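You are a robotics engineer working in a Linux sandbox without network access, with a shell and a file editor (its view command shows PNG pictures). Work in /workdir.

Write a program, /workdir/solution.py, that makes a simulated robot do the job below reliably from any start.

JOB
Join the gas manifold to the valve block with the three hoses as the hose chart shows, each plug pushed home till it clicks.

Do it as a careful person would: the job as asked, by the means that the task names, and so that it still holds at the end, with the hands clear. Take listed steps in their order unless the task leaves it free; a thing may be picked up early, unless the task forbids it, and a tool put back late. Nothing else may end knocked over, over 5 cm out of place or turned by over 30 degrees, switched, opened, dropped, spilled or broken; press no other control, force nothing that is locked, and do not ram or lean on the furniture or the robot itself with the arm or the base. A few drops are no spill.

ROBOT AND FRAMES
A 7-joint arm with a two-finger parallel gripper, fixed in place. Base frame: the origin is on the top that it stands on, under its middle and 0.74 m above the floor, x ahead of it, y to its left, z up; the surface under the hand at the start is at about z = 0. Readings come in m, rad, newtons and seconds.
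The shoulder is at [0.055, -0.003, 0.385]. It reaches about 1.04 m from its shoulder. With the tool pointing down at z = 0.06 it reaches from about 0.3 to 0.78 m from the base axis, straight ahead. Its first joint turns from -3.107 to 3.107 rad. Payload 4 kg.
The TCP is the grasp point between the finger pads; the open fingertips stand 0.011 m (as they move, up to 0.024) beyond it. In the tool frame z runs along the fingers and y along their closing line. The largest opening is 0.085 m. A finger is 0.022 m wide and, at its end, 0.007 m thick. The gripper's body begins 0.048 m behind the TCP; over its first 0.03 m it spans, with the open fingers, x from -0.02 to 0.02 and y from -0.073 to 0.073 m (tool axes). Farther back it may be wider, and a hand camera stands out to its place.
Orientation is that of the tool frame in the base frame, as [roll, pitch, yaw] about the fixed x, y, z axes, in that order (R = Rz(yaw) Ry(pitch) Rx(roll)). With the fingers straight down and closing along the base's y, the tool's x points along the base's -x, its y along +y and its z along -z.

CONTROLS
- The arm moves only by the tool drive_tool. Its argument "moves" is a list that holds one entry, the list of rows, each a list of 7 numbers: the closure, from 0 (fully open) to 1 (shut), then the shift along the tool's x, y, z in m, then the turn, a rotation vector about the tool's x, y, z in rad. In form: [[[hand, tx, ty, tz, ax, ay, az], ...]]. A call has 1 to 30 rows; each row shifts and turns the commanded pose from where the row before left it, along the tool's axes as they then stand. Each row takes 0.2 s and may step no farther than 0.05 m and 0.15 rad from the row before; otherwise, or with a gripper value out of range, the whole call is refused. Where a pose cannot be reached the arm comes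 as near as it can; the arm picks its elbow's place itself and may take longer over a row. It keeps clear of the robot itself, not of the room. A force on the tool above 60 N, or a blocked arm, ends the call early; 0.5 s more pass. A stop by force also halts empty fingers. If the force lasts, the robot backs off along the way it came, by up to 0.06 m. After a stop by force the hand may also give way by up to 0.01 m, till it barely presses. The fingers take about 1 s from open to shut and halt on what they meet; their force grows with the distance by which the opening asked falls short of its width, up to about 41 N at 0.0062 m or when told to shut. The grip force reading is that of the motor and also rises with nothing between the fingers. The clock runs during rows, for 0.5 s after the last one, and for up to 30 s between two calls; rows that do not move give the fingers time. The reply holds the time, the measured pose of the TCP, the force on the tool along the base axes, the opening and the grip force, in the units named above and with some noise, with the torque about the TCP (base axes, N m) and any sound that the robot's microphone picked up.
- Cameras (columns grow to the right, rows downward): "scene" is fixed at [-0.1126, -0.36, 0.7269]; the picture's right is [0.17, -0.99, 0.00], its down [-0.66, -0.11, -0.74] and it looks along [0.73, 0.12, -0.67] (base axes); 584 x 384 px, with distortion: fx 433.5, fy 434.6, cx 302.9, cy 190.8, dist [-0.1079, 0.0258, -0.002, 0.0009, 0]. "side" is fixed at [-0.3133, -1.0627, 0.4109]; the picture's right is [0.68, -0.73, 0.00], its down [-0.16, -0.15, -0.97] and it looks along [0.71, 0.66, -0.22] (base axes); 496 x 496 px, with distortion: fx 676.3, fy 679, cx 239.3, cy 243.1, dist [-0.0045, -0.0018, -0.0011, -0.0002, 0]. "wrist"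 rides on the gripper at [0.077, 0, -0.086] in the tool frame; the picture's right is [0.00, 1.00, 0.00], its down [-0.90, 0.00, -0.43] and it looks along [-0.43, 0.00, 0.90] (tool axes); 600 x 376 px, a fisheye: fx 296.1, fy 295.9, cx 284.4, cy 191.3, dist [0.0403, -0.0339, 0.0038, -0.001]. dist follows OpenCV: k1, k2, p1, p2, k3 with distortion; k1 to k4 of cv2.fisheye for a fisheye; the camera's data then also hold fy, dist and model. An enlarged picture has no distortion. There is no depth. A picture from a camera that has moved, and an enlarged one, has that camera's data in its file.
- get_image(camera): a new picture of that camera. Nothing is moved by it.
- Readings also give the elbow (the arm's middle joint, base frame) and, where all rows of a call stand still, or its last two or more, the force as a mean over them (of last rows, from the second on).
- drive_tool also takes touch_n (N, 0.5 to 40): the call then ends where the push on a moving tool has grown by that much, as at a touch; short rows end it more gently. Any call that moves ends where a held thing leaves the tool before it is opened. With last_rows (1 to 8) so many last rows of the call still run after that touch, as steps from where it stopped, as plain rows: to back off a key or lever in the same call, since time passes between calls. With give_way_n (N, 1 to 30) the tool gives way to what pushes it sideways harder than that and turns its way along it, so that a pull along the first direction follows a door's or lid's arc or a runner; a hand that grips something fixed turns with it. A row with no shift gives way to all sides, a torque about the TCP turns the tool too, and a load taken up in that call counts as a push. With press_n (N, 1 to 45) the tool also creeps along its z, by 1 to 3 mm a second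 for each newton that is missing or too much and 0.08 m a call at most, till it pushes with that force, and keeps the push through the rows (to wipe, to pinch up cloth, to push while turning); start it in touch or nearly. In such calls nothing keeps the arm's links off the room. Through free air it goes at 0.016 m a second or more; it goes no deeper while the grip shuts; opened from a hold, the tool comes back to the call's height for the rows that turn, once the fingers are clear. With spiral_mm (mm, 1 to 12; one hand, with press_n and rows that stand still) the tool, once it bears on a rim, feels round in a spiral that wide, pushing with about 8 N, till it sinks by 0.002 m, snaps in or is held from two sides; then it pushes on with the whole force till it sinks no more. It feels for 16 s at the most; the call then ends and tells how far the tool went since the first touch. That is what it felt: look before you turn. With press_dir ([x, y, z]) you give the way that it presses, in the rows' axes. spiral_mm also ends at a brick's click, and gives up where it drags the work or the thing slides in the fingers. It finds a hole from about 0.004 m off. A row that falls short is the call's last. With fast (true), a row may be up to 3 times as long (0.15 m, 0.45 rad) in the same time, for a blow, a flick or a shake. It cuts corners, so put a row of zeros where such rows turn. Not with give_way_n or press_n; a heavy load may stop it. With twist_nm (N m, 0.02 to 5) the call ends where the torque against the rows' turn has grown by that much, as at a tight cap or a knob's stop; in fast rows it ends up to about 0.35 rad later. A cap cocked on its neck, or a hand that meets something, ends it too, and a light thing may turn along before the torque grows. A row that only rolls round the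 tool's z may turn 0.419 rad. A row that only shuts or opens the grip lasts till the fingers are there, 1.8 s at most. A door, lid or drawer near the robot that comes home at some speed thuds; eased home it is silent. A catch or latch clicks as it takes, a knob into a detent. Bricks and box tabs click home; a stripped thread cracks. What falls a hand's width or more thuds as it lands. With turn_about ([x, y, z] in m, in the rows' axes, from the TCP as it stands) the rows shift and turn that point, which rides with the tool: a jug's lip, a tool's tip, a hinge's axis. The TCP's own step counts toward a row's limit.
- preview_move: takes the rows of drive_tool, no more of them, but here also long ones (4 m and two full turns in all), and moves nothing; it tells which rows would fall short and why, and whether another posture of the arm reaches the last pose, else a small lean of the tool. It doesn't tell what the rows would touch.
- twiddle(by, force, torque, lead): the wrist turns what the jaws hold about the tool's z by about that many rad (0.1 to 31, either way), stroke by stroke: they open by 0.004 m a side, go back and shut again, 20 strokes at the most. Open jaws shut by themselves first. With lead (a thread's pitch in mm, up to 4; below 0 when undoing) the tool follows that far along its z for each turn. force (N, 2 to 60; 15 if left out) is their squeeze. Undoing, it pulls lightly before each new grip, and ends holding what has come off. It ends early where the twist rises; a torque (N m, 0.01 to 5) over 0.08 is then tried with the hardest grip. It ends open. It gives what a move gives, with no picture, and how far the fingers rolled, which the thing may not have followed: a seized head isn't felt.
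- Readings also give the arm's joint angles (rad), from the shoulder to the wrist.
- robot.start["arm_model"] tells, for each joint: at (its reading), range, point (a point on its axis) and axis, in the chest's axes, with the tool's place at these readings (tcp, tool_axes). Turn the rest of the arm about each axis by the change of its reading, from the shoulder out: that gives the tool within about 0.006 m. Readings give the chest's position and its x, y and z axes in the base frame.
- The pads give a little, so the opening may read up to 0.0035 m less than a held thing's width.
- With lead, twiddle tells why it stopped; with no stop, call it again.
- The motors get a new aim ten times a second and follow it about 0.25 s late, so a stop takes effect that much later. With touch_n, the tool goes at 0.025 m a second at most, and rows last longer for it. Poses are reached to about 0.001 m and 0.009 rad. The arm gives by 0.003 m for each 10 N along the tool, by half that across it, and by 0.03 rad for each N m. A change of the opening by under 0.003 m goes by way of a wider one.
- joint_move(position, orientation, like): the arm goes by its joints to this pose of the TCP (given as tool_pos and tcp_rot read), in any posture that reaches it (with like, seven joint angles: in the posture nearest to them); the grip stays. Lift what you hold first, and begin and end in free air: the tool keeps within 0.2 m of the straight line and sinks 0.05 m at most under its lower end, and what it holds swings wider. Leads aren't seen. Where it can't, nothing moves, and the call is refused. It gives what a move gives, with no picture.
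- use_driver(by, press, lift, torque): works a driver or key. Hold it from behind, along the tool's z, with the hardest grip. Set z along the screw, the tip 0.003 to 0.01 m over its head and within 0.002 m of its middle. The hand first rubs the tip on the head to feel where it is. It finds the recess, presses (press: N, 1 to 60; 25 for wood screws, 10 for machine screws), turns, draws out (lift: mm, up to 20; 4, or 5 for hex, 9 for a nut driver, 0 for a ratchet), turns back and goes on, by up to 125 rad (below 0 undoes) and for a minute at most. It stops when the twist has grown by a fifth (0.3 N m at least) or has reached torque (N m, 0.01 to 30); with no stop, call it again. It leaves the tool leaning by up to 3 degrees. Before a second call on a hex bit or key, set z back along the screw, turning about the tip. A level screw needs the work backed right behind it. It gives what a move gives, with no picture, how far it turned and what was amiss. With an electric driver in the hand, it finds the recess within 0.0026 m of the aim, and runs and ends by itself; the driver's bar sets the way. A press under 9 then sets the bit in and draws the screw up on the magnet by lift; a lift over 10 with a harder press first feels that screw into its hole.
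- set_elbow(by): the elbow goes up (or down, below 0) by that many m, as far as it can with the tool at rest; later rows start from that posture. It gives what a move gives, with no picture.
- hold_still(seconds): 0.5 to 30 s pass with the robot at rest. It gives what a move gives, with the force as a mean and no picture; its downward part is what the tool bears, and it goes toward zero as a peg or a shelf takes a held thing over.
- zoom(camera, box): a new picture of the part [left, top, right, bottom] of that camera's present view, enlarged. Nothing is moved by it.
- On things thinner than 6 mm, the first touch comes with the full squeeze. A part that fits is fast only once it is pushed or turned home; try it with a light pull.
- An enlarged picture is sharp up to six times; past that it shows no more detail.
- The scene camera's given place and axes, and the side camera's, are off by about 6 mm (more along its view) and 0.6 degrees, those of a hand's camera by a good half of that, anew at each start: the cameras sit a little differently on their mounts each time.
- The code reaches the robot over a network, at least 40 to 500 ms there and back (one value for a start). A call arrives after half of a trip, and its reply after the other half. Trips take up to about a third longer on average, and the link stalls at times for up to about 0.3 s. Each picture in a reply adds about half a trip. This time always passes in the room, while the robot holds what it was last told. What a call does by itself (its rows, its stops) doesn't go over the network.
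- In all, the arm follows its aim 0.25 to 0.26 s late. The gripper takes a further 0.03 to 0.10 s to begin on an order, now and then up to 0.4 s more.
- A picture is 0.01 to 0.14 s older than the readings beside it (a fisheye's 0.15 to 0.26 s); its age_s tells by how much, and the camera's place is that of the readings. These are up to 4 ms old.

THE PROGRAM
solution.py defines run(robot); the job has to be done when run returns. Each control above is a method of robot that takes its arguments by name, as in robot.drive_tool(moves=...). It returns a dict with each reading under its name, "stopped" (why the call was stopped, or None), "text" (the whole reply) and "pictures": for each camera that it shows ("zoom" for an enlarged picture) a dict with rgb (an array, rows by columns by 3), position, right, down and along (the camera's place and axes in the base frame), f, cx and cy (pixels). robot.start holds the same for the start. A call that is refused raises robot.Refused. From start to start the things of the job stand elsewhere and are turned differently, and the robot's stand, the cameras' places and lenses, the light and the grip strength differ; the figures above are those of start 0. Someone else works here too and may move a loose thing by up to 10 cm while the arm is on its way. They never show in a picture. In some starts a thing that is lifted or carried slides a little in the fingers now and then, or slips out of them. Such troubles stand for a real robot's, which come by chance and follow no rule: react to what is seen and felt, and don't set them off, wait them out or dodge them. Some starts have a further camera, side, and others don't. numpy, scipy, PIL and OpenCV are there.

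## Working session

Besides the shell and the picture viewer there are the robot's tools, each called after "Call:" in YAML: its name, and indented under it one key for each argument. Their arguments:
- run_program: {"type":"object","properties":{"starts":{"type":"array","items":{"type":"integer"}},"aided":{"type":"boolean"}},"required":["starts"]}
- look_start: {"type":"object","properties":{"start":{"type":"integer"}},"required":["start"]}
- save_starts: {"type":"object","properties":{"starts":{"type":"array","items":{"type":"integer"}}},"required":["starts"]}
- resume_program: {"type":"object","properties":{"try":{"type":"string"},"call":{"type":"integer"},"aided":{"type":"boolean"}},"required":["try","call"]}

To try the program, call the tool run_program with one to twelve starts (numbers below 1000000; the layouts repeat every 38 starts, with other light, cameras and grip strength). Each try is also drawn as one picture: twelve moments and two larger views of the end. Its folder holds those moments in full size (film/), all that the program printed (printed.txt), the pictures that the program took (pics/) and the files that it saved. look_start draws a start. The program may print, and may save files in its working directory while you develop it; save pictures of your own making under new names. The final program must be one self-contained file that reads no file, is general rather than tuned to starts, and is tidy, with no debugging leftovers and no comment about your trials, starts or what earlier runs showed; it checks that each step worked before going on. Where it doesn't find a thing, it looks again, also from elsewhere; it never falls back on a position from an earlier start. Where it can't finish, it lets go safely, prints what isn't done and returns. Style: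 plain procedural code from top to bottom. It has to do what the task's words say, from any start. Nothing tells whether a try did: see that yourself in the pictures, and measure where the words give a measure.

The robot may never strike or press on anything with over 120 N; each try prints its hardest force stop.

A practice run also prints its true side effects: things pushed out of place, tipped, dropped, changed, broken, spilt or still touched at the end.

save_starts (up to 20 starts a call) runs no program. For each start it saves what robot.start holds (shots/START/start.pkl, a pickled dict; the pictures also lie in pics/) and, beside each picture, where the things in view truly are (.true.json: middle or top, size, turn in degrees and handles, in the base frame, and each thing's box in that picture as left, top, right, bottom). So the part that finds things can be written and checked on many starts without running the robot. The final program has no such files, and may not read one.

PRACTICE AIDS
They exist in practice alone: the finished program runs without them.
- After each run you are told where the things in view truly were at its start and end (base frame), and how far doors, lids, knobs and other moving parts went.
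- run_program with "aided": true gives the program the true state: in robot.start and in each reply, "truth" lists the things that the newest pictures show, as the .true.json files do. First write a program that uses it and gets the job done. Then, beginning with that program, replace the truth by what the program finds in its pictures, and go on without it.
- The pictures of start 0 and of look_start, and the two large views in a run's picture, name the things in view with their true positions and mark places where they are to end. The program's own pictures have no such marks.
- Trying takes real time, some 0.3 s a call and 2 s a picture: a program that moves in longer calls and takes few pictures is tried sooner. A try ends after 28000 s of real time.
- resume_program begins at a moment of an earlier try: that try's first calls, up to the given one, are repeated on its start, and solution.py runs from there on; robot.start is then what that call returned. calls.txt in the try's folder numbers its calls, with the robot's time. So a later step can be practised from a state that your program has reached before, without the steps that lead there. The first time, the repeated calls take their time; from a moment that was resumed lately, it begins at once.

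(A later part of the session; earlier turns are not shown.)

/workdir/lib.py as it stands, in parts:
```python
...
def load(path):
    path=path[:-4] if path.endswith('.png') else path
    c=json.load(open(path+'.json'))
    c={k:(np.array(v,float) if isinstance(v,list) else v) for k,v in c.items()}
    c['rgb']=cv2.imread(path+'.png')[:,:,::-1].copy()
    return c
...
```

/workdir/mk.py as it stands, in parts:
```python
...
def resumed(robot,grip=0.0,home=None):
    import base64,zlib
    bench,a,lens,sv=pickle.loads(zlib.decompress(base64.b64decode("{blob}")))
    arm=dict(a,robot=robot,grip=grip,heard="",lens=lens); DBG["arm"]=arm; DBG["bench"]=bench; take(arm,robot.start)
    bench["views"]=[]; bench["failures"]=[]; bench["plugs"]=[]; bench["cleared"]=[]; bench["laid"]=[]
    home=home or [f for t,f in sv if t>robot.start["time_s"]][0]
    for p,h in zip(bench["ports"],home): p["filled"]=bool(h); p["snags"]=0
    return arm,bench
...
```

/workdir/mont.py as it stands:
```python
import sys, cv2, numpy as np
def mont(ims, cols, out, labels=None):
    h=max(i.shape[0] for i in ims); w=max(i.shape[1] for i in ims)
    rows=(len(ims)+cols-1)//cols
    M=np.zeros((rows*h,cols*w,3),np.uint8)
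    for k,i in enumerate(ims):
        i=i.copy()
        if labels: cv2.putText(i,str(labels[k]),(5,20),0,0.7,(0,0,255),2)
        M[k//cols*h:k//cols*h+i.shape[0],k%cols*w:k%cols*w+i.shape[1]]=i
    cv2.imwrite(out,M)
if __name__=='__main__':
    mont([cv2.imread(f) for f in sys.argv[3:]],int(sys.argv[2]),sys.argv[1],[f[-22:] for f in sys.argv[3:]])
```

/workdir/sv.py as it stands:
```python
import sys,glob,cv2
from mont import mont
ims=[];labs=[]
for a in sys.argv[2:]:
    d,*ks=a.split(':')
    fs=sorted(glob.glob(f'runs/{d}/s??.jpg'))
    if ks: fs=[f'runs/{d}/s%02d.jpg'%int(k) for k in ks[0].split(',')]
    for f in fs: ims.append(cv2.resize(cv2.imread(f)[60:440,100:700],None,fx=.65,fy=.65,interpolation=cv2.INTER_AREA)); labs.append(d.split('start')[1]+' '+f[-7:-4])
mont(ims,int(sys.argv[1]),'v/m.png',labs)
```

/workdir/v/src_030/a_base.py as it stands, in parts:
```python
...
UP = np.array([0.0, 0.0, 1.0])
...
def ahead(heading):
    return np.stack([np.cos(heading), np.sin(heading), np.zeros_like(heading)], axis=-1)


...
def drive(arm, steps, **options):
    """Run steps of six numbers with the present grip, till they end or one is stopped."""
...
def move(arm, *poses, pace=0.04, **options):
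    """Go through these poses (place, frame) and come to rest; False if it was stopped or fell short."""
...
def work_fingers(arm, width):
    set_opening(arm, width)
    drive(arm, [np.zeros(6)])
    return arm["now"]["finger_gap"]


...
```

```bash
cd /workdir && python3 summ.py 030; for p in 64:255:275 85:495:515 91:300:325 71:80:100; do IFS=: read s a b <<< "$p"; echo "== $s"; awk -v a=$a -v b=$b '$1>=a && $1<=b' runs/030_start$s/replies.txt | sed 's/j\[[^]]*\]//' | cut -c1-230; done
```

```text
030_start38 yel>AIR(-0.02,0.07,-23) blu>OXY(0.20,0.06,-3) SHIFT@194:yel(0.08,0.10,-42)o-0.028 f1.028 to(0.18,0.09,-44)c0.19 yel>SHI(0.18,0.09,-45) PARK@301:bla(-0.13,0.09,-2) to(0.02,0.09,-35)c0.16 blu>PLA(0.10,0.12,-56) bla>PRE(0.03,0.07,-25) bla>NIT(-0.24,0.06,44)
030_start40 PARK@38:yel(-0.05,0.19,-11) to(-0.01,0.12,-25)c0.22 yel>AIR(-0.16,0.15,4) yel>SHI(0.04,0.07,-15) bla>PRE(-0.14,0.09,-38) bla>NIT(-0.18,0.04,35) SHIFT@278:blu(0.13,0.22,27)o0.027 f0.973 to(-0.19,0.09,51)c0.37 blu>PLA(0.20,0.15,-68) blu>OXY(-0.18,0.09,46)
030_start42 bla>PRE(-0.11,0.12,-13) yel>SHI(-0.06,0.04,26) yel>AIR(-0.12,0.09,49) blu>PLA(0.12,0.10,12) blu>OXY(0.01,0.12,13) SHIFT@312:bla(-0.09,0.06,34)o0.197 f0.803 touch@332 to(-0.00,0.09,14)c0.18 touch@338 SLIDE touch@352 HOOKED@352 SHIFT@379:bla(-0.02,0.11,31)o0.041 f0.042 to(0.01,0.13,16)c0.62 bla>NIT(-0.01,0.11,36)
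030_start48 yel>AIR(-0.01,0.10,13) PARK@105:yel(0.09,0.07,-19) to(-0.00,0.09,-14)c0.20 bla>PRE(-0.17,0.12,-28) SHIFT@232:yel(0.04,0.03,-7)o0.041 f0.959 to(-0.00,0.09,-14)c0.18 bla>NIT(-0.19,0.10,47) blu>OXY(0.11,0.15,6) blu>PLA(0.12,0.14,-60) yel>SHI(0.03,0.06,-16)
030_start51 yel>AIR(-0.06,0.04,-18) PARK@93:yel(0.03,0.06,-8) to(-0.00,0.09,-14)c0.18 bla>PRE(-0.15,0.10,14) SHIFT@203:yel(0.03,0.04,-9)o0.027 f0.973 to(-0.00,0.09,-14)c0.17 touch@227 bla>NIT(-0.21,0.14,64) blu>OXY(0.14,0.09,-28) blu>PLA(0.13,0.14,-56) SHIFT@419:yel(0.04,0.03,-9)o0.095 f0.905 to(-0.00,0.09,-14)c0.18 touch@458 HOOKED@458 yel>SHI(0.03,0.06,-11)
030_start56 yel>AIR(0.03,0.11,34) PARK@107:yel(0.11,0.03,-1) to(0.19,0.09,-45)c0.20 blu>PLA(0.21,0.15,-13) bla>PRE(-0.23,-0.00,-27) bla>NIT(-0.19,0.06,37) blu>OXY(-0.03,0.18,51) yel>SHI(0.19,0.09,-49)
030_start64 yel>AIR(-0.04,0.04,-22) PARK@100:yel(0.06,0.06,-13) to(-0.00,0.09,-14)c0.19 bla>PRE(-0.16,0.08,34) cont@197 bla>NIT(-0.20,0.16,52) NOCLICK1.3: touch@265 HOOKED@265 touch@268 HOOKED@268 blu>OXY(0.18,0.12,-3) blu>PLA(0.12,0.14,-56) SHIFT@393:yel(0.03,0.04,-10)o0.027 f0.128 to(-0.00,0.09,-14)c0.17 yel>SHI(-0.00,0.09,-6)
030_start67 yel>AIR(-0.04,0.17,33) PARK@123:yel(0.08,0.06,-3) to(-0.00,0.09,-14)c0.20 bla>PRE(-0.20,0.04,-25) bla>NIT(-0.20,0.06,37) blu>OXY(0.13,0.08,-44) blu>PLA(0.19,0.14,-71) SHIFT@423:yel(-0.10,0.03,-3)o0.047 f0.060 to(0.18,0.09,-44)c0.88 touch@450 touch@463 HOOKED@463 SHIFT@490:yel(0.07,0.09,-36)o-0.016 f1.016 to(-0.00,0.09,-14)c0.20 yel>SHI(-0.00,0.08,-0) touch@565 FAILED@565[True 0.019] to(0.17,0.13,-51)c0.26 SHIFT@599:yel(0.11,0.15,-59)o-0.028 f1.028 to(0.13,0.18,-60)c0.34 SHIFT@648:yel(0.12,0.15,-58)o0.137 f0.863 to(0.20,0.16,-61)c0.39 touch@671 SLIDE touch@676 SHIFT@699:yel(0.11,0.15,-57)o0.149 f0.851 to(0.10,0.21,-68)c0.43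 touch@720 SLIDE touch@724 SHIFT@748:yel(0.11,0.15,-58)o-0.028 f1.028 to(-0.01,0.13,-16)c0.52 SHIFT@800:yel(0.04,0.10,-19)o0.047 f0.953 touch@817 to(0.17,0.19,-67)c0.46 touch@823 touch@826 touch@832 HOOKED@832 SHIFT@859:yel(0.04,0.13,-23)o0.053 f0.947 NOHOSE touch@882 HOOKED@882 touch@893 HOOKED@893 touch@906 HOOKED@906 touch@919 HOOKED@919 THUD@936 SHIFT@948:yel(-0.02,0.12,-26)o0.059 f0.941 touch@957 NOHOSE touch@964 HOOKED@964 SHIFT@992:yel(-0.01,0.13,-53)o0.065 f0.935 touch@1001 NOHOSE touch@1008 HOOKED@1008 SHIFT@1035:yel(-0.01,0.14,-63)o0.059 f0.941 touch@1051 to(-0.00,0.09,-14)c0.49 touch@1064 SHIFT@1086:yel(-0.01,0.10,-33)o0.167 f0.833 touch@1098 NOHOSE SHIFT@1124:yel(-0.02,0.10,-30)o0.077 f0.024 touch@1134 NOHOSE SHIFT@1157:yel(-0.02,0.10,-26)o0.185 f0.815 touch@1170 NOHOSE SHIFT@1196:yel(-0.02,0.10,-23)o0.167 f0.833 touch@1208 NOHOSE SHIFT@1233:yel(-0.03,0.10,-19)o0.071 f0.030 to(-0.01,0.13,-16)c0.60 touch@1260 touch@1266 HOOKED@1266 SHIFT@1291:yel(-0.02,0.11,-25)o0.179 f0.821 touch@1306 NOHOSE SHIFT@1331:yel(-0.02,0.10,-19)o0.161 f0.839 touch@1344 NOHOSE SHIFT@1369:yel(-0.02,0.10,-21)o0.071 f0.024 to(0.03,0.12,-24)c0.69 touch@1394 touch@1400 HOOKED@1400 SHIFT@1426:yel(-0.02,0.10,-2)o0.161 f0.839 touch@1439 NOHOSE SHIFT@1464:yel(-0.02,0.10,-3)o0.173 f0.827 touch@1478 NOHOSE SHIFT@1503:yel(-0.02,0.10,-3)o0.185 f0.815 cont@1510 touch@1526 NOHOSE SHIFT@1552:yel(-0.02,0.10,-3)o0.077 f0.024 to(-0.00,0.09,-14)c0.77 touch@1580 out2.1/0.60 touch@1613 HOOKED@1613 touch@1616 HOOKED@1616 touch@1620 HOOKED@1620 touch@1623 out2.8/0.58 touch@1656 HOOKED@1656 out-2.3/0.17 out1.0/0.63 out-2.5/0.17
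030_start69 cont@52 blu>OXY(0.19,0.04,-7) blu>PLA(0.11,0.12,-56) SHIFT@185:bla(-0.11,0.11,-0)o0.077 f0.923 to(0.04,0.09,-30)c0.17 bla>PRE(0.03,0.08,-19) yel>SHI(-0.02,0.03,6) SHIFT@354:yel(-0.12,0.03,11)o0.027 f0.098 to(-0.02,0.09,38)c0.15 THUD@392 bla>NIT(-0.17,0.14,55) SHIFT@462:yel(0.01,-0.04,4)o0.095 f0.905 to(-0.02,0.09,38)c0.13 touch@490 yel>AIR(-0.02,0.10,43)
030_start71 yel>SHI(0.06,0.12,-6) touch@90 HOOKED@90 SHIFT@122:blu(0.05,0.22,18)o0.065 f0.935 to(0.01,0.09,33)c0.44 PARK@186:blu(0.14,0.10,4) to(0.10,0.13,-6)c0.29 yel>AIR(-0.04,0.10,44) blu>OXY(0.04,0.12,-15) touch@353 HOOKED@353 SHIFT@387:bla(-0.14,0.14,-24)o-0.016 f0.057 to(-0.09,0.17,-48)c0.71 touch@417 bla>PRE(-0.09,0.17,-42) blu>PLA(0.11,0.13,-59) cont@569 SHIFT@585:bla(-0.19,0.05,52)o0.089 f0.911 to(0.01,0.09,12)c0.24 touch@619 bla>NIT(-0.01,0.07,13)
030_start85 bla>PRE(-0.12,0.08,18) yel>AIR(-0.07,0.15,15) SHIFT@147:yel(0.06,0.05,-5)o-0.008 f0.205 to(-0.00,0.09,-14)c0.19 touch@162 SLIDE touch@166 SHIFT@192:yel(0.04,0.07,-11)o0.041 f0.132 touch@204 to(-0.01,0.13,-15)c0.30 bla>NIT(-0.20,0.09,48) blu>OXY(0.13,0.17,4) blu>PLA(0.12,0.15,-62) SHIFT@391:yel(0.04,0.11,-32)o0.059 f0.042 touch@403 to(-0.00,0.09,-14)c0.18 yel>SHI(0.01,0.08,-18) out1.6/0.58 touch@505 HOOKED@505 touch@507 out1.1/0.59
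030_start91 yel>SHI(0.11,0.10,-24) bla>PRE(-0.08,0.04,23) bla>NIT(-0.17,0.08,39) SHIFT@211:blu(0.09,0.20,10)o-0.028 f1.028 to(-0.18,0.09,45)c0.30 touch@244 blu>PLA(0.16,0.17,-55) NOCLICK4.1: touch@315 HOOKED@315 cont@351 short@354 short@356 blu>OXY(-0.17,0.09,40) SHIFT@435:yel(-0.01,0.00,32)o0.137 f0.863 touch@445 NOHOSE SHIFT@473:yel(-0.00,-0.01,14)o0.101 f0.042 to(-0.02,0.09,38)c0.14 touch@502 touch@510 HOOKED@510 yel>AIR(-0.05,0.11,54) out-2.3/0.20 SHIFT@621:blu(0.14,0.03,-41)o0.077 f0.060 to(0.16,0.24,-88)c1.27 blu>PLA(0.20,0.10,-67) NOCLICK-4.0: touch@721 HOOKED@721 touch@724 out2.8/0.59 touch@777 HOOKED@777 touch@780 HOOKED@780 touch@782
== 64
256.2 p[0.389, -0.052, 0.061] f[-0.0, -8.0, -0.0] g0.0202  |  | None
257.0 p[0.389, -0.052, 0.061] f[0.0, -7.0, -0.0] g0.0202  |  | None
261.1 p[0.39, -0.049, 0.062] f[-5.0, -26.0, 2.0] g0.0202  | snap | None
261.9 p[0.39, -0.049, 0.062] f[-1.0, -15.0, 2.0] g0.0202  |  | None
263.3 p[0.39, -0.049, 0.062] f[-0.0, 0.0, 1.0] g0.0334  |  | None
264.2 p[0.389, -0.045, 0.08] f[0.0, -8.0, -6.0] g0.0328  |  | None
265.3 p[0.389, -0.045, 0.083] f[0.0, 0.0, -1.0] g0.0332  |  | stopped in row 1: the force on the tool changed by as much as was asked; the commanded pose now lies on the row's line, as far along as the tool got
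267.0 p[0.397, -0.045, 0.063] f[-2.0, -4.0, 4.0] g0.0334  |  | None
268.1 p[0.396, -0.045, 0.062] f[-1.0, -2.0, -0.0] g0.0331  |  | stopped in row 1: the force on the tool changed by as much as was asked; the commanded pose now lies on the row's line, as far along as the tool got
270.8 p[0.374, -0.087, 0.061] f[1.0, 2.0, 0.0] g0.0331  |  | None
== 85
495.2 p[0.513, 0.434, 0.079] f[-0.0, 1.0, -1.0] g0.0341  |  | None
496.9 p[0.512, 0.434, 0.057] f[-0.0, -0.0, -0.0] g0.0341  |  | None
498.0 p[0.513, 0.434, 0.058] f[1.0, 1.0, -0.0] g0.0207  |  | None
500.9 p[0.512, 0.435, 0.059] f[16.0, -18.0, 2.0] g0.0207  |  | None
501.7 p[0.512, 0.435, 0.059] f[14.0, -14.0, 2.0] g0.0207  |  | None
503.1 p[0.512, 0.435, 0.058] f[-0.0, -0.0, 1.0] g0.0330  |  | None
504.0 p[0.506, 0.44, 0.072] f[10.0, -8.0, -6.0] g0.0329  |  | None
505.0 p[0.506, 0.439, 0.073] f[-0.0, -1.0, 1.0] g0.0331  |  | stopped in row 1: the force on the tool changed by as much as was asked; the commanded pose now lies on the row's line, as far along as the tool got
506.6 p[0.503, 0.432, 0.068] f[2.0, 1.0, 1.0] g0.0331  |  | stopped in row 1: the force on the tool changed by as much as was asked; the commanded pose now lies on the row's line, as far along as the tool got
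512.0 p[0.504, 0.433, 0.183] f[-0.0, -0.0, -1.0] g0.0331  |  | None
513.8 p[0.555, 0.469, 0.15] f[0.0, 0.0, 1.0] g0.0600  |  | None
514.5 p[0.555, 0.469, 0.15] f[-0.0, 0.0, 0.0] g0.0600  |  | None
== 91
303.5 p[0.674, -0.16, 0.066] f[0.0, -3.0, 0.0] g0.0209  |  | stopped in row 5: it sank and bears again, or is held from two sides; the commanded pose is now the measured one
304.5 p[0.674, -0.16, 0.066] f[2.0, -2.0, -0.0] g0.0209  |  | None
309.1 p[0.674, -0.159, 0.067] f[2.0, -25.0, -2.0] g0.0209  |  | None
310.1 p[0.674, -0.159, 0.067] f[2.0, -21.0, -2.0] g0.0209  |  | None
312.3 p[0.674, -0.159, 0.067] f[-1.0, 0.0, -0.0] g0.0333  |  | None
313.5 p[0.672, -0.147, 0.084] f[-0.0, -5.0, -5.0] g0.0331  |  | None
315.1 p[0.67, -0.147, 0.087] f[0.0, -1.0, -2.0] g0.0331  |  | stopped in row 1: the force on the tool changed by as much as was asked; the commanded pose now lies on the row's line, as far along as the tool got
317.6 p[0.673, -0.179, 0.067] f[-0.0, 1.0, 0.0] g0.0331  |  | None
323.3 p[0.673, -0.179, 0.184] f[0.0, 0.0, -0.0] g0.0331  |  | None
== 71
80.9 p[0.218, 0.63, 0.062] f[0.0, 0.0, -1.0] g0.0210  |  | None
85.9 p[0.192, 0.63, 0.063] f[1.0, -0.0, -0.0] g0.0210  | snap | stopped in row 5: it sank and bears again, or is held from two sides; the commanded pose is now the measured one
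87.2 p[0.192, 0.63, 0.063] f[0.0, 0.0, 1.0] g0.0332  |  | None
88.6 p[0.193, 0.629, 0.083] f[1.0, -0.0, 2.0] g0.0332  |  | None
90.0 p[0.193, 0.629, 0.083] f[2.0, 0.0, 0.0] g0.0332  |  | stopped in row 1: the force on the tool changed by as much as was asked; the commanded pose now lies on the row's line, as far along as the tool got
93.2 p[0.242, 0.632, 0.063] f[0.0, 0.0, -1.0] g0.0332  |  | None
99.2 p[0.243, 0.632, 0.184] f[1.0, -0.0, 1.0] g0.0332  |  | None
```

```bash
cd /workdir && cat v/b3.py; awk '$0 ~ /30[0-9]\.|31[0-3]\./' runs/030_start91/calls.txt | head -20 | cut -c1-200; grep -n "NOCLICK\|push .*False" runs/0[23]*_start*/log.txt | cut -c1-170 | tail -30
```

```text
def run(robot):
    arm,bench=resumed(robot)
    for _ in range(9):
        if all(p["filled"] for p in bench["ports"]): break
        next_step(arm,bench)
    print([p["filled"] for p in bench["ports"]]); dbg_end()
149 303.5 s drive_tool
150 304.5 s drive_tool
151 304.8 s zoom
152 309.1 s drive_tool
153 310.1 s drive_tool
154 312.3 s drive_tool
155 313.5 s drive_tool
runs/020_start21/log.txt:21:243 push NITROGEN clicked False left 2.6: stopped in row 5: it sank and bears agai
runs/022_start32/log.txt:44:412 push OXYGEN clicked False left 2.2: None
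runs/030_start64/log.txt:28:256 push NITROGEN clicked False left 1.3: None
runs/030_start91/log.txt:36:304 push PLASMA clicked False left 4.1: stopped in row 5: it sank and bears agai
runs/030_start91/log.txt:88:710 push PLASMA clicked False left -4.0: stopped in row 5: it sank and bears agai
```

```bash
cd /workdir && sed -n 30,45p runs/030_start91/log.txt | cut -c1-200; cat > v/b4.py <<'E'
def run(robot):
    arm,bench=resumed(robot,grip=1.0)
    port=[p for p in bench["ports"] if p["name"]=="PLASMA"][0]
    way = arm["frame"].T @ ahead(port["heading"]); p0=arm["place"].copy()
    def show(t): print(t, "along %.1f"%(1000*(arm["place"]-p0)@ahead(port["heading"])), "push %.1f"%-np.dot(arm["now"]["force"],ahead(port["heading"])), np.round(arm["now"]["force"],1), arm["now"]["wrist_torque"], arm["now"].get("heard"), str(arm["now"]["stopped"])[:60])
    show("start")
    drive(arm,[np.zeros(6)]*12,press_n=25,press_dir=way.tolist()); show("press"); print(arm["now"]["text"])
    drive(arm,[np.zeros(6)]*3); show("still")
    for i in range(7):
        drive(arm,[np.r_[-0.003*way,0,0,0],np.zeros(6)]); show("back3")
        if -np.dot(arm["now"]["force"],ahead(port["heading"]))<4: break
    drive(arm,[np.r_[0.0007*way,0,0,0]]*30,touch_n=20); show("touch"); print(arm["now"]["text"])
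    drive(arm,[np.zeros(6)]*3); show("still")
    drive(arm,[np.zeros(6)]*5,press_n=25,press_dir=way.tolist(),spiral_mm=1); show("spiral"); print(arm["now"]["text"])
    drive(arm,[np.zeros(6)]*3); show("still")
    work_fingers(arm,0.033); show("open")
    move(arm, (arm["place"] + 0.02 * UP, arm["frame"])); show("up")
E
python3 mk.py runs/030_start91 v/b4.py
```

```text
   244 *  | stopped in row 2: the force on the tool changed by as much as was aske | f1 
260 survey 5 (2 views) yel(0.02 0.02) l1.00 c4.6 blu(0.16 0.17) l0.97 c0.8 blu(-0.18 0.09) l0.96 c0.9
265 close l1.00 0.58/0.49 blue uv(0.164 0.174) h-55 fit 0.58 #17
265 take blue to PLASMA cost 0.12 open 0.032 blue uv(0.164 0.174) h-55 fit 0.58 #18
270 hover blue uv(0.165 0.173) h-55 fit 0.65 #19
293 hand blue uv(0.118 0.058) h-0 fit 0.64 d(-0.3 -0.5 0.8) r(1 0 -1) gap 0.0209 #20
304 push PLASMA clicked False left 4.1: stopped in row 5: it sank and bears agai
304 hand blue uv(0.117 0.017) h-1 fit 0.62 d(0.2 0.0 -0.8) r(-3 1 0) gap 0.0209 #21
   315 *  | stopped in row 1: the force on the tool changed by as much as was aske | f3 
315 hooked [0.1, -1.3, -2.5]
330 survey 6 (2 views) yel(0.14 0.01) l0.54 c4.0 blu(-0.17 0.09) l0.98 c1.2
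334 close l0.99 0.67/0.55 blue uv(-0.165 0.094) h40 fit 0.67 #22
341 close l0.50 0.25/0.24 yellow uv(0.143 0.033) h-139 fit 0.25 #23
351 contorted [-0.433, 1.344, -0.96, 0.339, 0.723, 1.826, 2.414] twist 2.52
   354 *  | None | f0 nt 6 at its end (1 is at the shoulder); short by 0.006 m and 0.0 rad) joints allow a turn about the tool's z of: [5.585, -0.524] chest posit
   356 *  | None | f2 nt 6 at its end (1 is at the shoulder); short by 0.004 m and 0.0 rad) joints allow a turn about the tool's z of: [5.585, -0.524] chest posit
```

Call:
resume_program:
  try: "030_start91"
  call: 151

```text
start 91: the program ran to its end; ended at 349 s after 15 calls; force stops 0; side effects: gh yellow hose is still touched; picture: runs/031_start91/film.png
truly, at the start (base frame, m): blue hose middle [0.698, -0.463, 0.003]; blue plug middle [0.595, -0.362, 0.009], turned 26.0 degrees; blue plug middle [0.686, -0.32, 0.009], turned 25.0 degrees; black hose middle [0.482, -0.315, 0.004]; black plug middle [0.383, -0.21, 0.009], turned 23.0 degrees; black plug middle [0.475, -0.171, 0.009], turned 23.0 degrees; yellow hose middle [0.585, -0.329, 0.006]; yellow plug middle [0.578, -0.183, 0.009], turned -24.0 degrees; yellow plug middle [0.669, -0.224, 0.009], turned -24.0 degrees; hose chart middle [0.544, 0.092, 0.161], turned -1.0 degrees
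truly, at the end (base frame, m): blue hose middle [0.564, -0.299, 0.013]; blue plug middle [0.391, -0.222, 0.009], turned 40.0 degrees; blue plug middle [0.674, -0.148, 0.044], turned -3.0 degrees; black hose middle [0.535, -0.271, 0.024]; black plug middle [0.44, -0.141, 0.045], turned 1.0 degrees; black plug middle [0.62, -0.142, 0.045], turned 0.0 degrees; yellow hose middle [0.671, -0.18, 0.064]; yellow plug middle [0.551, -0.133, 0.01], turned 35.0 degrees; yellow plug middle [0.729, -0.141, 0.045], turned -4.0 degrees; hose chart middle [0.544, 0.092, 0.161], turned -1.0 degrees
 44.9
joint angles: [-0.37, 1.159, -0.164, 1.033, 0.068, 0.979, -1.337]
elbow: [0.418, -0.1433, 0.5555]
joints allow a turn about the tool's z of: [2.094, -4.887]
chest position: [-0.0001, 0.0001, 0.3848]
chest axes: [[1.0, 0.0, 0.0], [0.0, 1.0, 0.0], [0.0, 0.0, 1.0]]
still along 1.1 push 25.3 [  1.3 -25.3  -1.5] [-0.45, -0.02, 0.03] None None
back3 along 1.0 push 22.2 [  1.2 -22.2  -1.8] [-0.46, -0.01, -0.01] None None
back3 along 0.9 push 19.3 [  2.2 -19.3  -2. ] [-0.38, -0.05, -0.02] None None
back3 along 0.9 push 15.5 [  2.5 -15.5  -1.8] [-0.34, -0.03, -0.01] None None
back3 along 0.6 push 13.0 [  2.8 -13.   -2. ] [-0.25, -0.06, -0.01] None None
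back3 along 0.5 push 9.8 [ 2.4 -9.8 -1.4] [-0.23, -0.08, -0.09] None None
back3 along 0.4 push 7.6 [ 0.9 -7.6 -1.3] [-0.1, -0.07, -0.01] None None
back3 along 0.2 push 3.9 [ 1.1 -3.9 -1.3] [-0.04, -0.03, -0.02] None None
touch along 0.7 push 2.4 [ 1.2 -2.4  0.7] [0.06, -0.05, 0.02] None stopped in row 30: the force on the tool changed by as much 
time_s: 324.8
tool_pos: [0.6741, -0.1592, 0.0668]
tcp_rot: [-3.14, 0.101, -1.598]
force: [1.2, -2.4, 0.7]
wrist_torque: [0.06, -0.05, 0.02]
finger_gap: 0.0209
grip_force: 44.3
joint angles: [-0.368, 1.161, -0.157, 1.03, 0.056, 0.983, -1.326]
elbow: [0.4193, -0.1426, 0.5528]
joints allow a turn about the tool's z of: [2.094, -4.887]
chest position: [-0.0001, 0.0001, 0.3848]
chest axes: [[1.0, 0.0, 0.0], [0.0, 1.0, 0.0], [0.0, 0.0, 1.0]]
stopped in row 30: the force on the tool changed by as much as was asked; the commanded pose now lies on the row's line, as far along as the tool got
still along 0.6 push 2.3 [ 0.7 -2.3 -0.1] [0.05, -0.03, -0.01] None None
spiral along 0.5 push 7.7 [ 0.5 -7.7 -0.9] [-0.15, 0.01, -0.04] None None
time_s: 343.6
tool_pos: [0.6741, -0.1594, 0.0667]
tcp_rot: [3.141, 0.093, -1.602]
force: [0.5, -7.7, -0.9]
mean force: [0.6, -7.84, -0.05]
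wrist_torque: [-0.15, 0.01, -0.04]
finger_gap: 0.0209
grip_force: 45.2
joint angles: [-0.349, 1.157, -0.117, 1.03, 0.021, 0.981, -1.314]
elbow: [0.4205, -0.1364, 0.5547]
joints allow a turn about the tool's z of: [2.094, -4.887]
the tool went since the first touch: [0.0001, -0.0002, -0.0002]
chest position: [-0.0001, 0.0001, 0.3848]
chest axes: [[1.0, 0.0, 0.0], [0.0, 1.0, 0.0], [0.0, 0.0, 1.0]]
still along 0.5 push 8.4 [ 1.6 -8.4 -1.5] [-0.12, -0.06, -0.04] None None
open along 0.5 push -0.8 [-0.7  0.8 -0.7] [-0.02, 0.01, -0.01] None None
up along 5.9 push -0.0 [ 0.1  0.  -0.4] [-0.02, 0.02, -0.02] None None
```

```bash
cd /workdir && python3 -c "
import cv2
from mont import mont
ims=[cv2.resize(cv2.imread('runs/030_start91/d%03d.jpg'%k),(400,400)) for k in (18,19,20,21)]+[cv2.resize(cv2.imread('runs/030_start91/s%02d.jpg'%k)[20:420,200:700],(400,400)) for k in (5,6)]
mont(ims,3,'v/m.png')"
```

```text
(no output)
```

View /workdir/v/m.png

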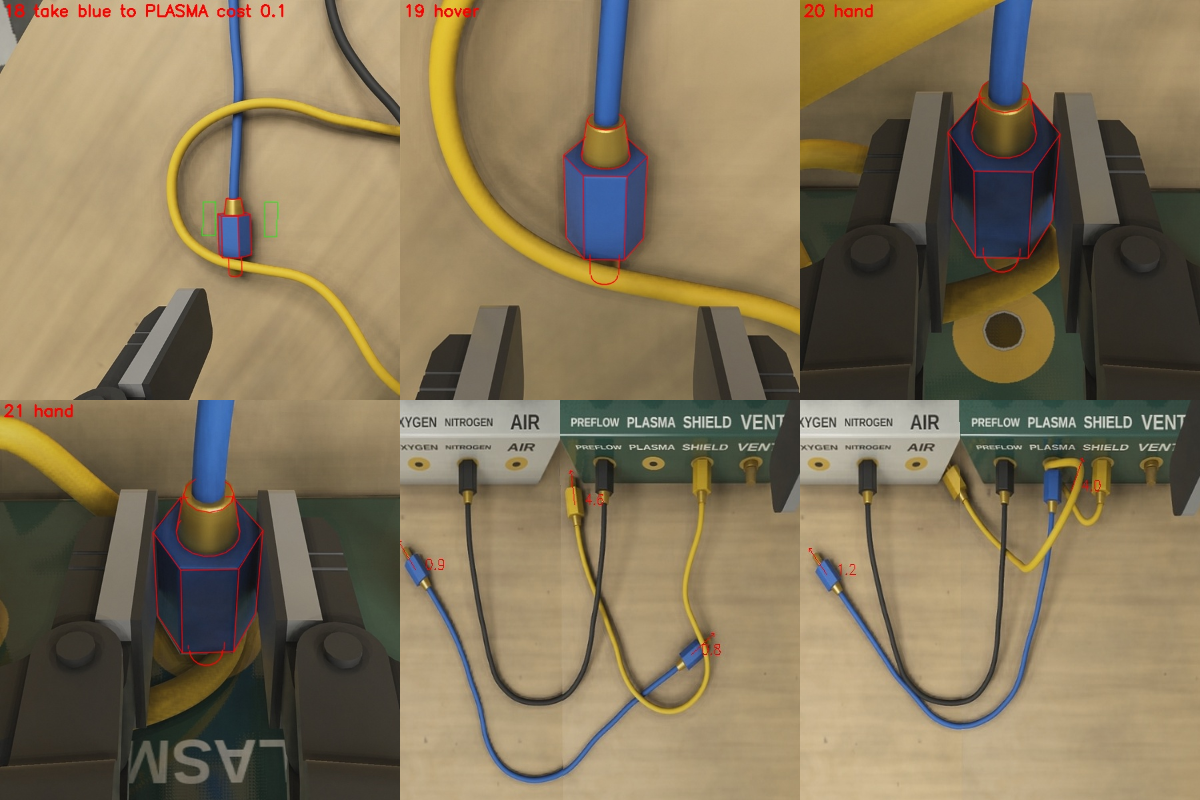

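```bash
cd /workdir && python3 sv.py 3 030_start67:1,2,3,4,5,6,7,8,9
```

```text
(no output)
```

View /workdir/v/m.png

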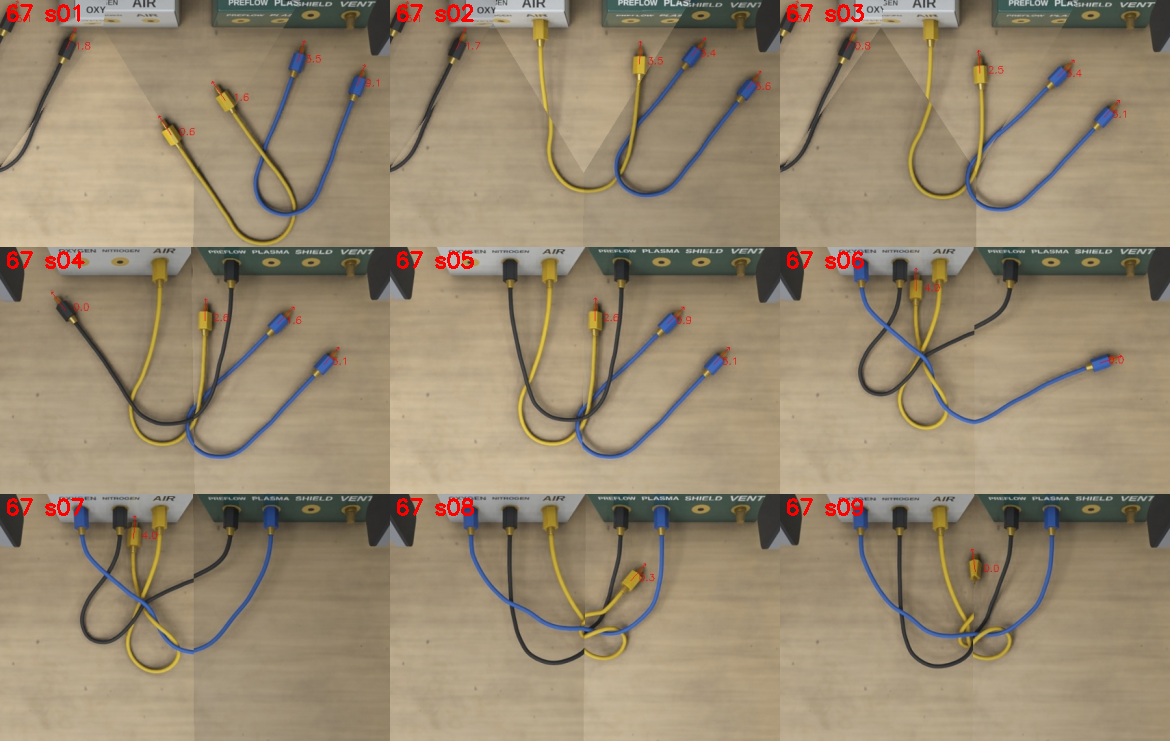

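```bash
cd /workdir && awk '$1>=535 && $1<=600' runs/030_start67/replies.txt | sed 's/j\[[^]]*\]//' | cut -c1-150; python3 - <<'E'
import pickle,numpy as np
log,b,a=pickle.load(open('/workdir/runs/030_start67/data.pkl','rb'))
for p in b['ports']: print(p['name'],p['place'].round(3),round(p['heading'],2))
E
grep -n "" runs/030_start67/calls.txt | awk '$2>535 && $2<570' | head -20; grep -h "FAILED\|failed" runs/0[23]*_start*/log.txt | cut -c1-110 | wc -l; grep "failed" runs/020_start*/log.txt runs/022_start*/log.txt runs/030_start*/log.txt | cut -c1-130
```

```text
539.2 p[0.603, 0.082, 0.089] f[1.0, 0.0, -0.0] g0.0355  |  | None
540.3 p[0.608, 0.085, 0.092] f[0.0, 0.0, -0.0] g0.0355  |  | None
541.4 p[0.606, 0.084, 0.092] f[0.0, 0.0, -0.0] g0.0355  |  | None
542.3 p[0.606, 0.084, 0.092] f[-1.0, 0.0, 0.0] g0.0355  |  | None
545.5 p[0.605, 0.085, 0.049] f[0.0, -0.0, 0.0] g0.0355  |  | None
546.6 p[0.607, 0.086, 0.048] f[0.0, -1.0, 0.0] g0.0355  |  | None
547.6 p[0.607, 0.086, 0.048] f[-0.0, -0.0, -0.0] g0.0355  |  | None
548.7 p[0.606, 0.087, 0.049] f[0.0, 0.0, -0.0] g0.0355  |  | None
550.5 p[0.605, 0.087, 0.025] f[-0.0, -0.0, -0.0] g0.0355  |  | None
551.6 p[0.607, 0.086, 0.027] f[1.0, -0.0, -0.0] g0.0355  |  | None
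552.7 p[0.605, 0.087, 0.027] f[0.0, 1.0, -0.0] g0.0355  |  | None
553.8 p[0.607, 0.087, 0.026] f[0.0, -1.0, -1.0] g0.0355  |  | None
555.3 p[0.607, 0.087, 0.026] f[-0.0, -0.0, 0.0] g0.0190  |  | None
565.3 p[0.75, 0.096, 0.097] f[-5.0, -0.0, -1.0] g0.0190  |  | stopped in row 8: the force on the tool changed by as much as was asked; the commanded p
571.5 p[0.775, 0.045, 0.05] f[-6.0, 1.0, 1.0] g0.0190  |  | None
573.5 p[0.77, 0.034, 0.029] f[-7.0, 2.0, 2.0] g0.0190  |  | None
575.0 p[0.77, 0.034, 0.029] f[-0.0, -1.0, -0.0] g0.0316  |  | None
576.1 p[0.773, 0.03, 0.047] f[-0.0, 0.0, -0.0] g0.0316  |  | None
582.5 p[0.774, 0.032, 0.189] f[0.0, 0.0, 0.0] g0.0316  |  | None
585.8 p[0.736, 0.056, 0.272] f[0.0, -0.0, 0.0] g0.0850  |  | None
586.6 p[0.736, 0.056, 0.272] f[0.0, 0.0, -0.0] g0.0850  |  | None
589.5 p[0.475, 0.057, 0.274] f[0.0, 0.0, 0.0] g0.0850  |  | None
590.4 p[0.475, 0.057, 0.274] f[0.0, 1.0, -1.0] g0.0850  |  | None
593.6 p[0.692, 0.038, 0.154] f[-1.0, -1.0, -0.0] g0.0850  |  | None
594.5 p[0.691, 0.038, 0.154] f[0.0, 1.0, -1.0] g0.0850  |  | None
597.7 p[0.688, 0.017, 0.204] f[1.0, 0.0, -0.0] g0.0850  |  | None
598.6 p[0.688, 0.018, 0.204] f[0.0, 0.0, -0.0] g0.0850  |  | None
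OXYGEN [0.434 0.169 0.045] 1.57
NITROGEN [0.489 0.169 0.045] 1.57
AIR [0.544 0.169 0.045] 1.57
PREFLOW [0.669 0.169 0.045] 1.57
PLASMA [0.724 0.169 0.045] 1.57
SHIELD [0.779 0.169 0.045] 1.57
286:286 539.2 s drive_tool
287:287 540.3 s drive_tool
288:288 541.4 s drive_tool
289:289 542.3 s drive_tool
290:290 542.5 s zoom
291:291 545.5 s drive_tool
292:292 546.6 s drive_tool
293:293 547.6 s drive_tool
294:294 548.7 s drive_tool
295:295 550.5 s drive_tool
296:296 551.6 s drive_tool
297:297 552.7 s drive_tool
298:298 553.8 s drive_tool
299:299 555.3 s drive_tool
300:300 565.3 s drive_tool
2
runs/022_start32/log.txt:501 failed: hold False gap 0.0323 stopped stopped in row 3: the force on the tool changed by as much as w
runs/030_start67/log.txt:565 failed: hold True gap 0.019 stopped stopped in row 8: the force on the tool changed by as much as was
```

```bash
cd /workdir && for d in runs/02[3-9]_start* runs/030_start*; do [ -f $d/log.txt ] && grep hooked $d/log.txt | while read t w r; do z=$(awk -v t=$t '$1>=t-0.6 && $1<=t+0.6' $d/replies.txt | head -1 | cut -d' ' -f2-4); echo "${d#runs/} $t $r $z"; done; done
```

```text
030_start42 352 [0.4, 2.3, -2.0] p[0.658, -0.358, 0.155]
030_start51 458 [-2.7, 2.8, -0.7] p[0.418, 0.403, 0.126]
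030_start64 265 [0.3, 0.1, -1.0] p[0.389, -0.045, 0.083]
030_start64 268 [-1.2, -2.4, -0.5] p[0.396, -0.045, 0.062]
030_start67 463 [-2.6, 0.6, -2.3] p[0.711, 0.059, 0.165]
030_start67 832 [-2.6, 4.4, -2.0] p[0.641, -0.007, 0.118]
030_start67 882 [-0.9, 2.6, -2.1] p[0.606, 0.012, 0.124]
030_start67 893 [0.2, 0.1, -3.5] p[0.593, 0.056, 0.175]
030_start67 906 [0.2, 0.2, -2.0] p[0.594, 0.056, 0.175]
030_start67 919 [-1.0, 0.7, -3.3] p[0.599, 0.062, 0.177]
030_start67 964 [-0.6, 0.3, -0.5] p[0.543, 0.01, 0.137]
030_start67 1008 [-0.8, 2.5, -2.3] p[0.539, 0.01, 0.137]
030_start67 1266 [-0.5, 3.3, -2.0] p[0.58, -0.013, 0.104]
030_start67 1400 [-2.6, 3.8, -3.0] p[0.612, -0.004, 0.117]
030_start67 1613 [-0.3, 0.0, -0.3] p[0.434, 0.153, 0.076]
030_start67 1616 [1.2, -1.6, 1.5] p[0.429, 0.153, 0.059]
030_start67 1620 [-2.9, 0.8, 0.3] p[0.453, 0.115, 0.06]
030_start67 1656 [0.1, -0.3, 0.4] p[0.544, 0.153, 0.079]
030_start71 90 [2.1, 0.1, 0.1] p[0.193, 0.629, 0.083]
030_start71 353 [1.2, 0.3, 1.0] p[0.194, 0.284, 0.111]
030_start85 505 [-0.4, -0.7, 0.9] p[0.506, 0.439, 0.073]
030_start91 315 [0.1, -1.3, -2.5] p[0.67, -0.147, 0.087]
030_start91 510 [-0.8, 1.7, -1.4] p[0.597, -0.297, 0.154]
030_start91 721 [-0.7, -1.4, 0.3] p[0.67, -0.152, 0.067]
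030_start91 777 [-0.3, -0.7, 0.9] p[0.672, -0.147, 0.075]
030_start91 780 [2.6, 0.3, 0.5] p[0.667, -0.165, 0.059]
```

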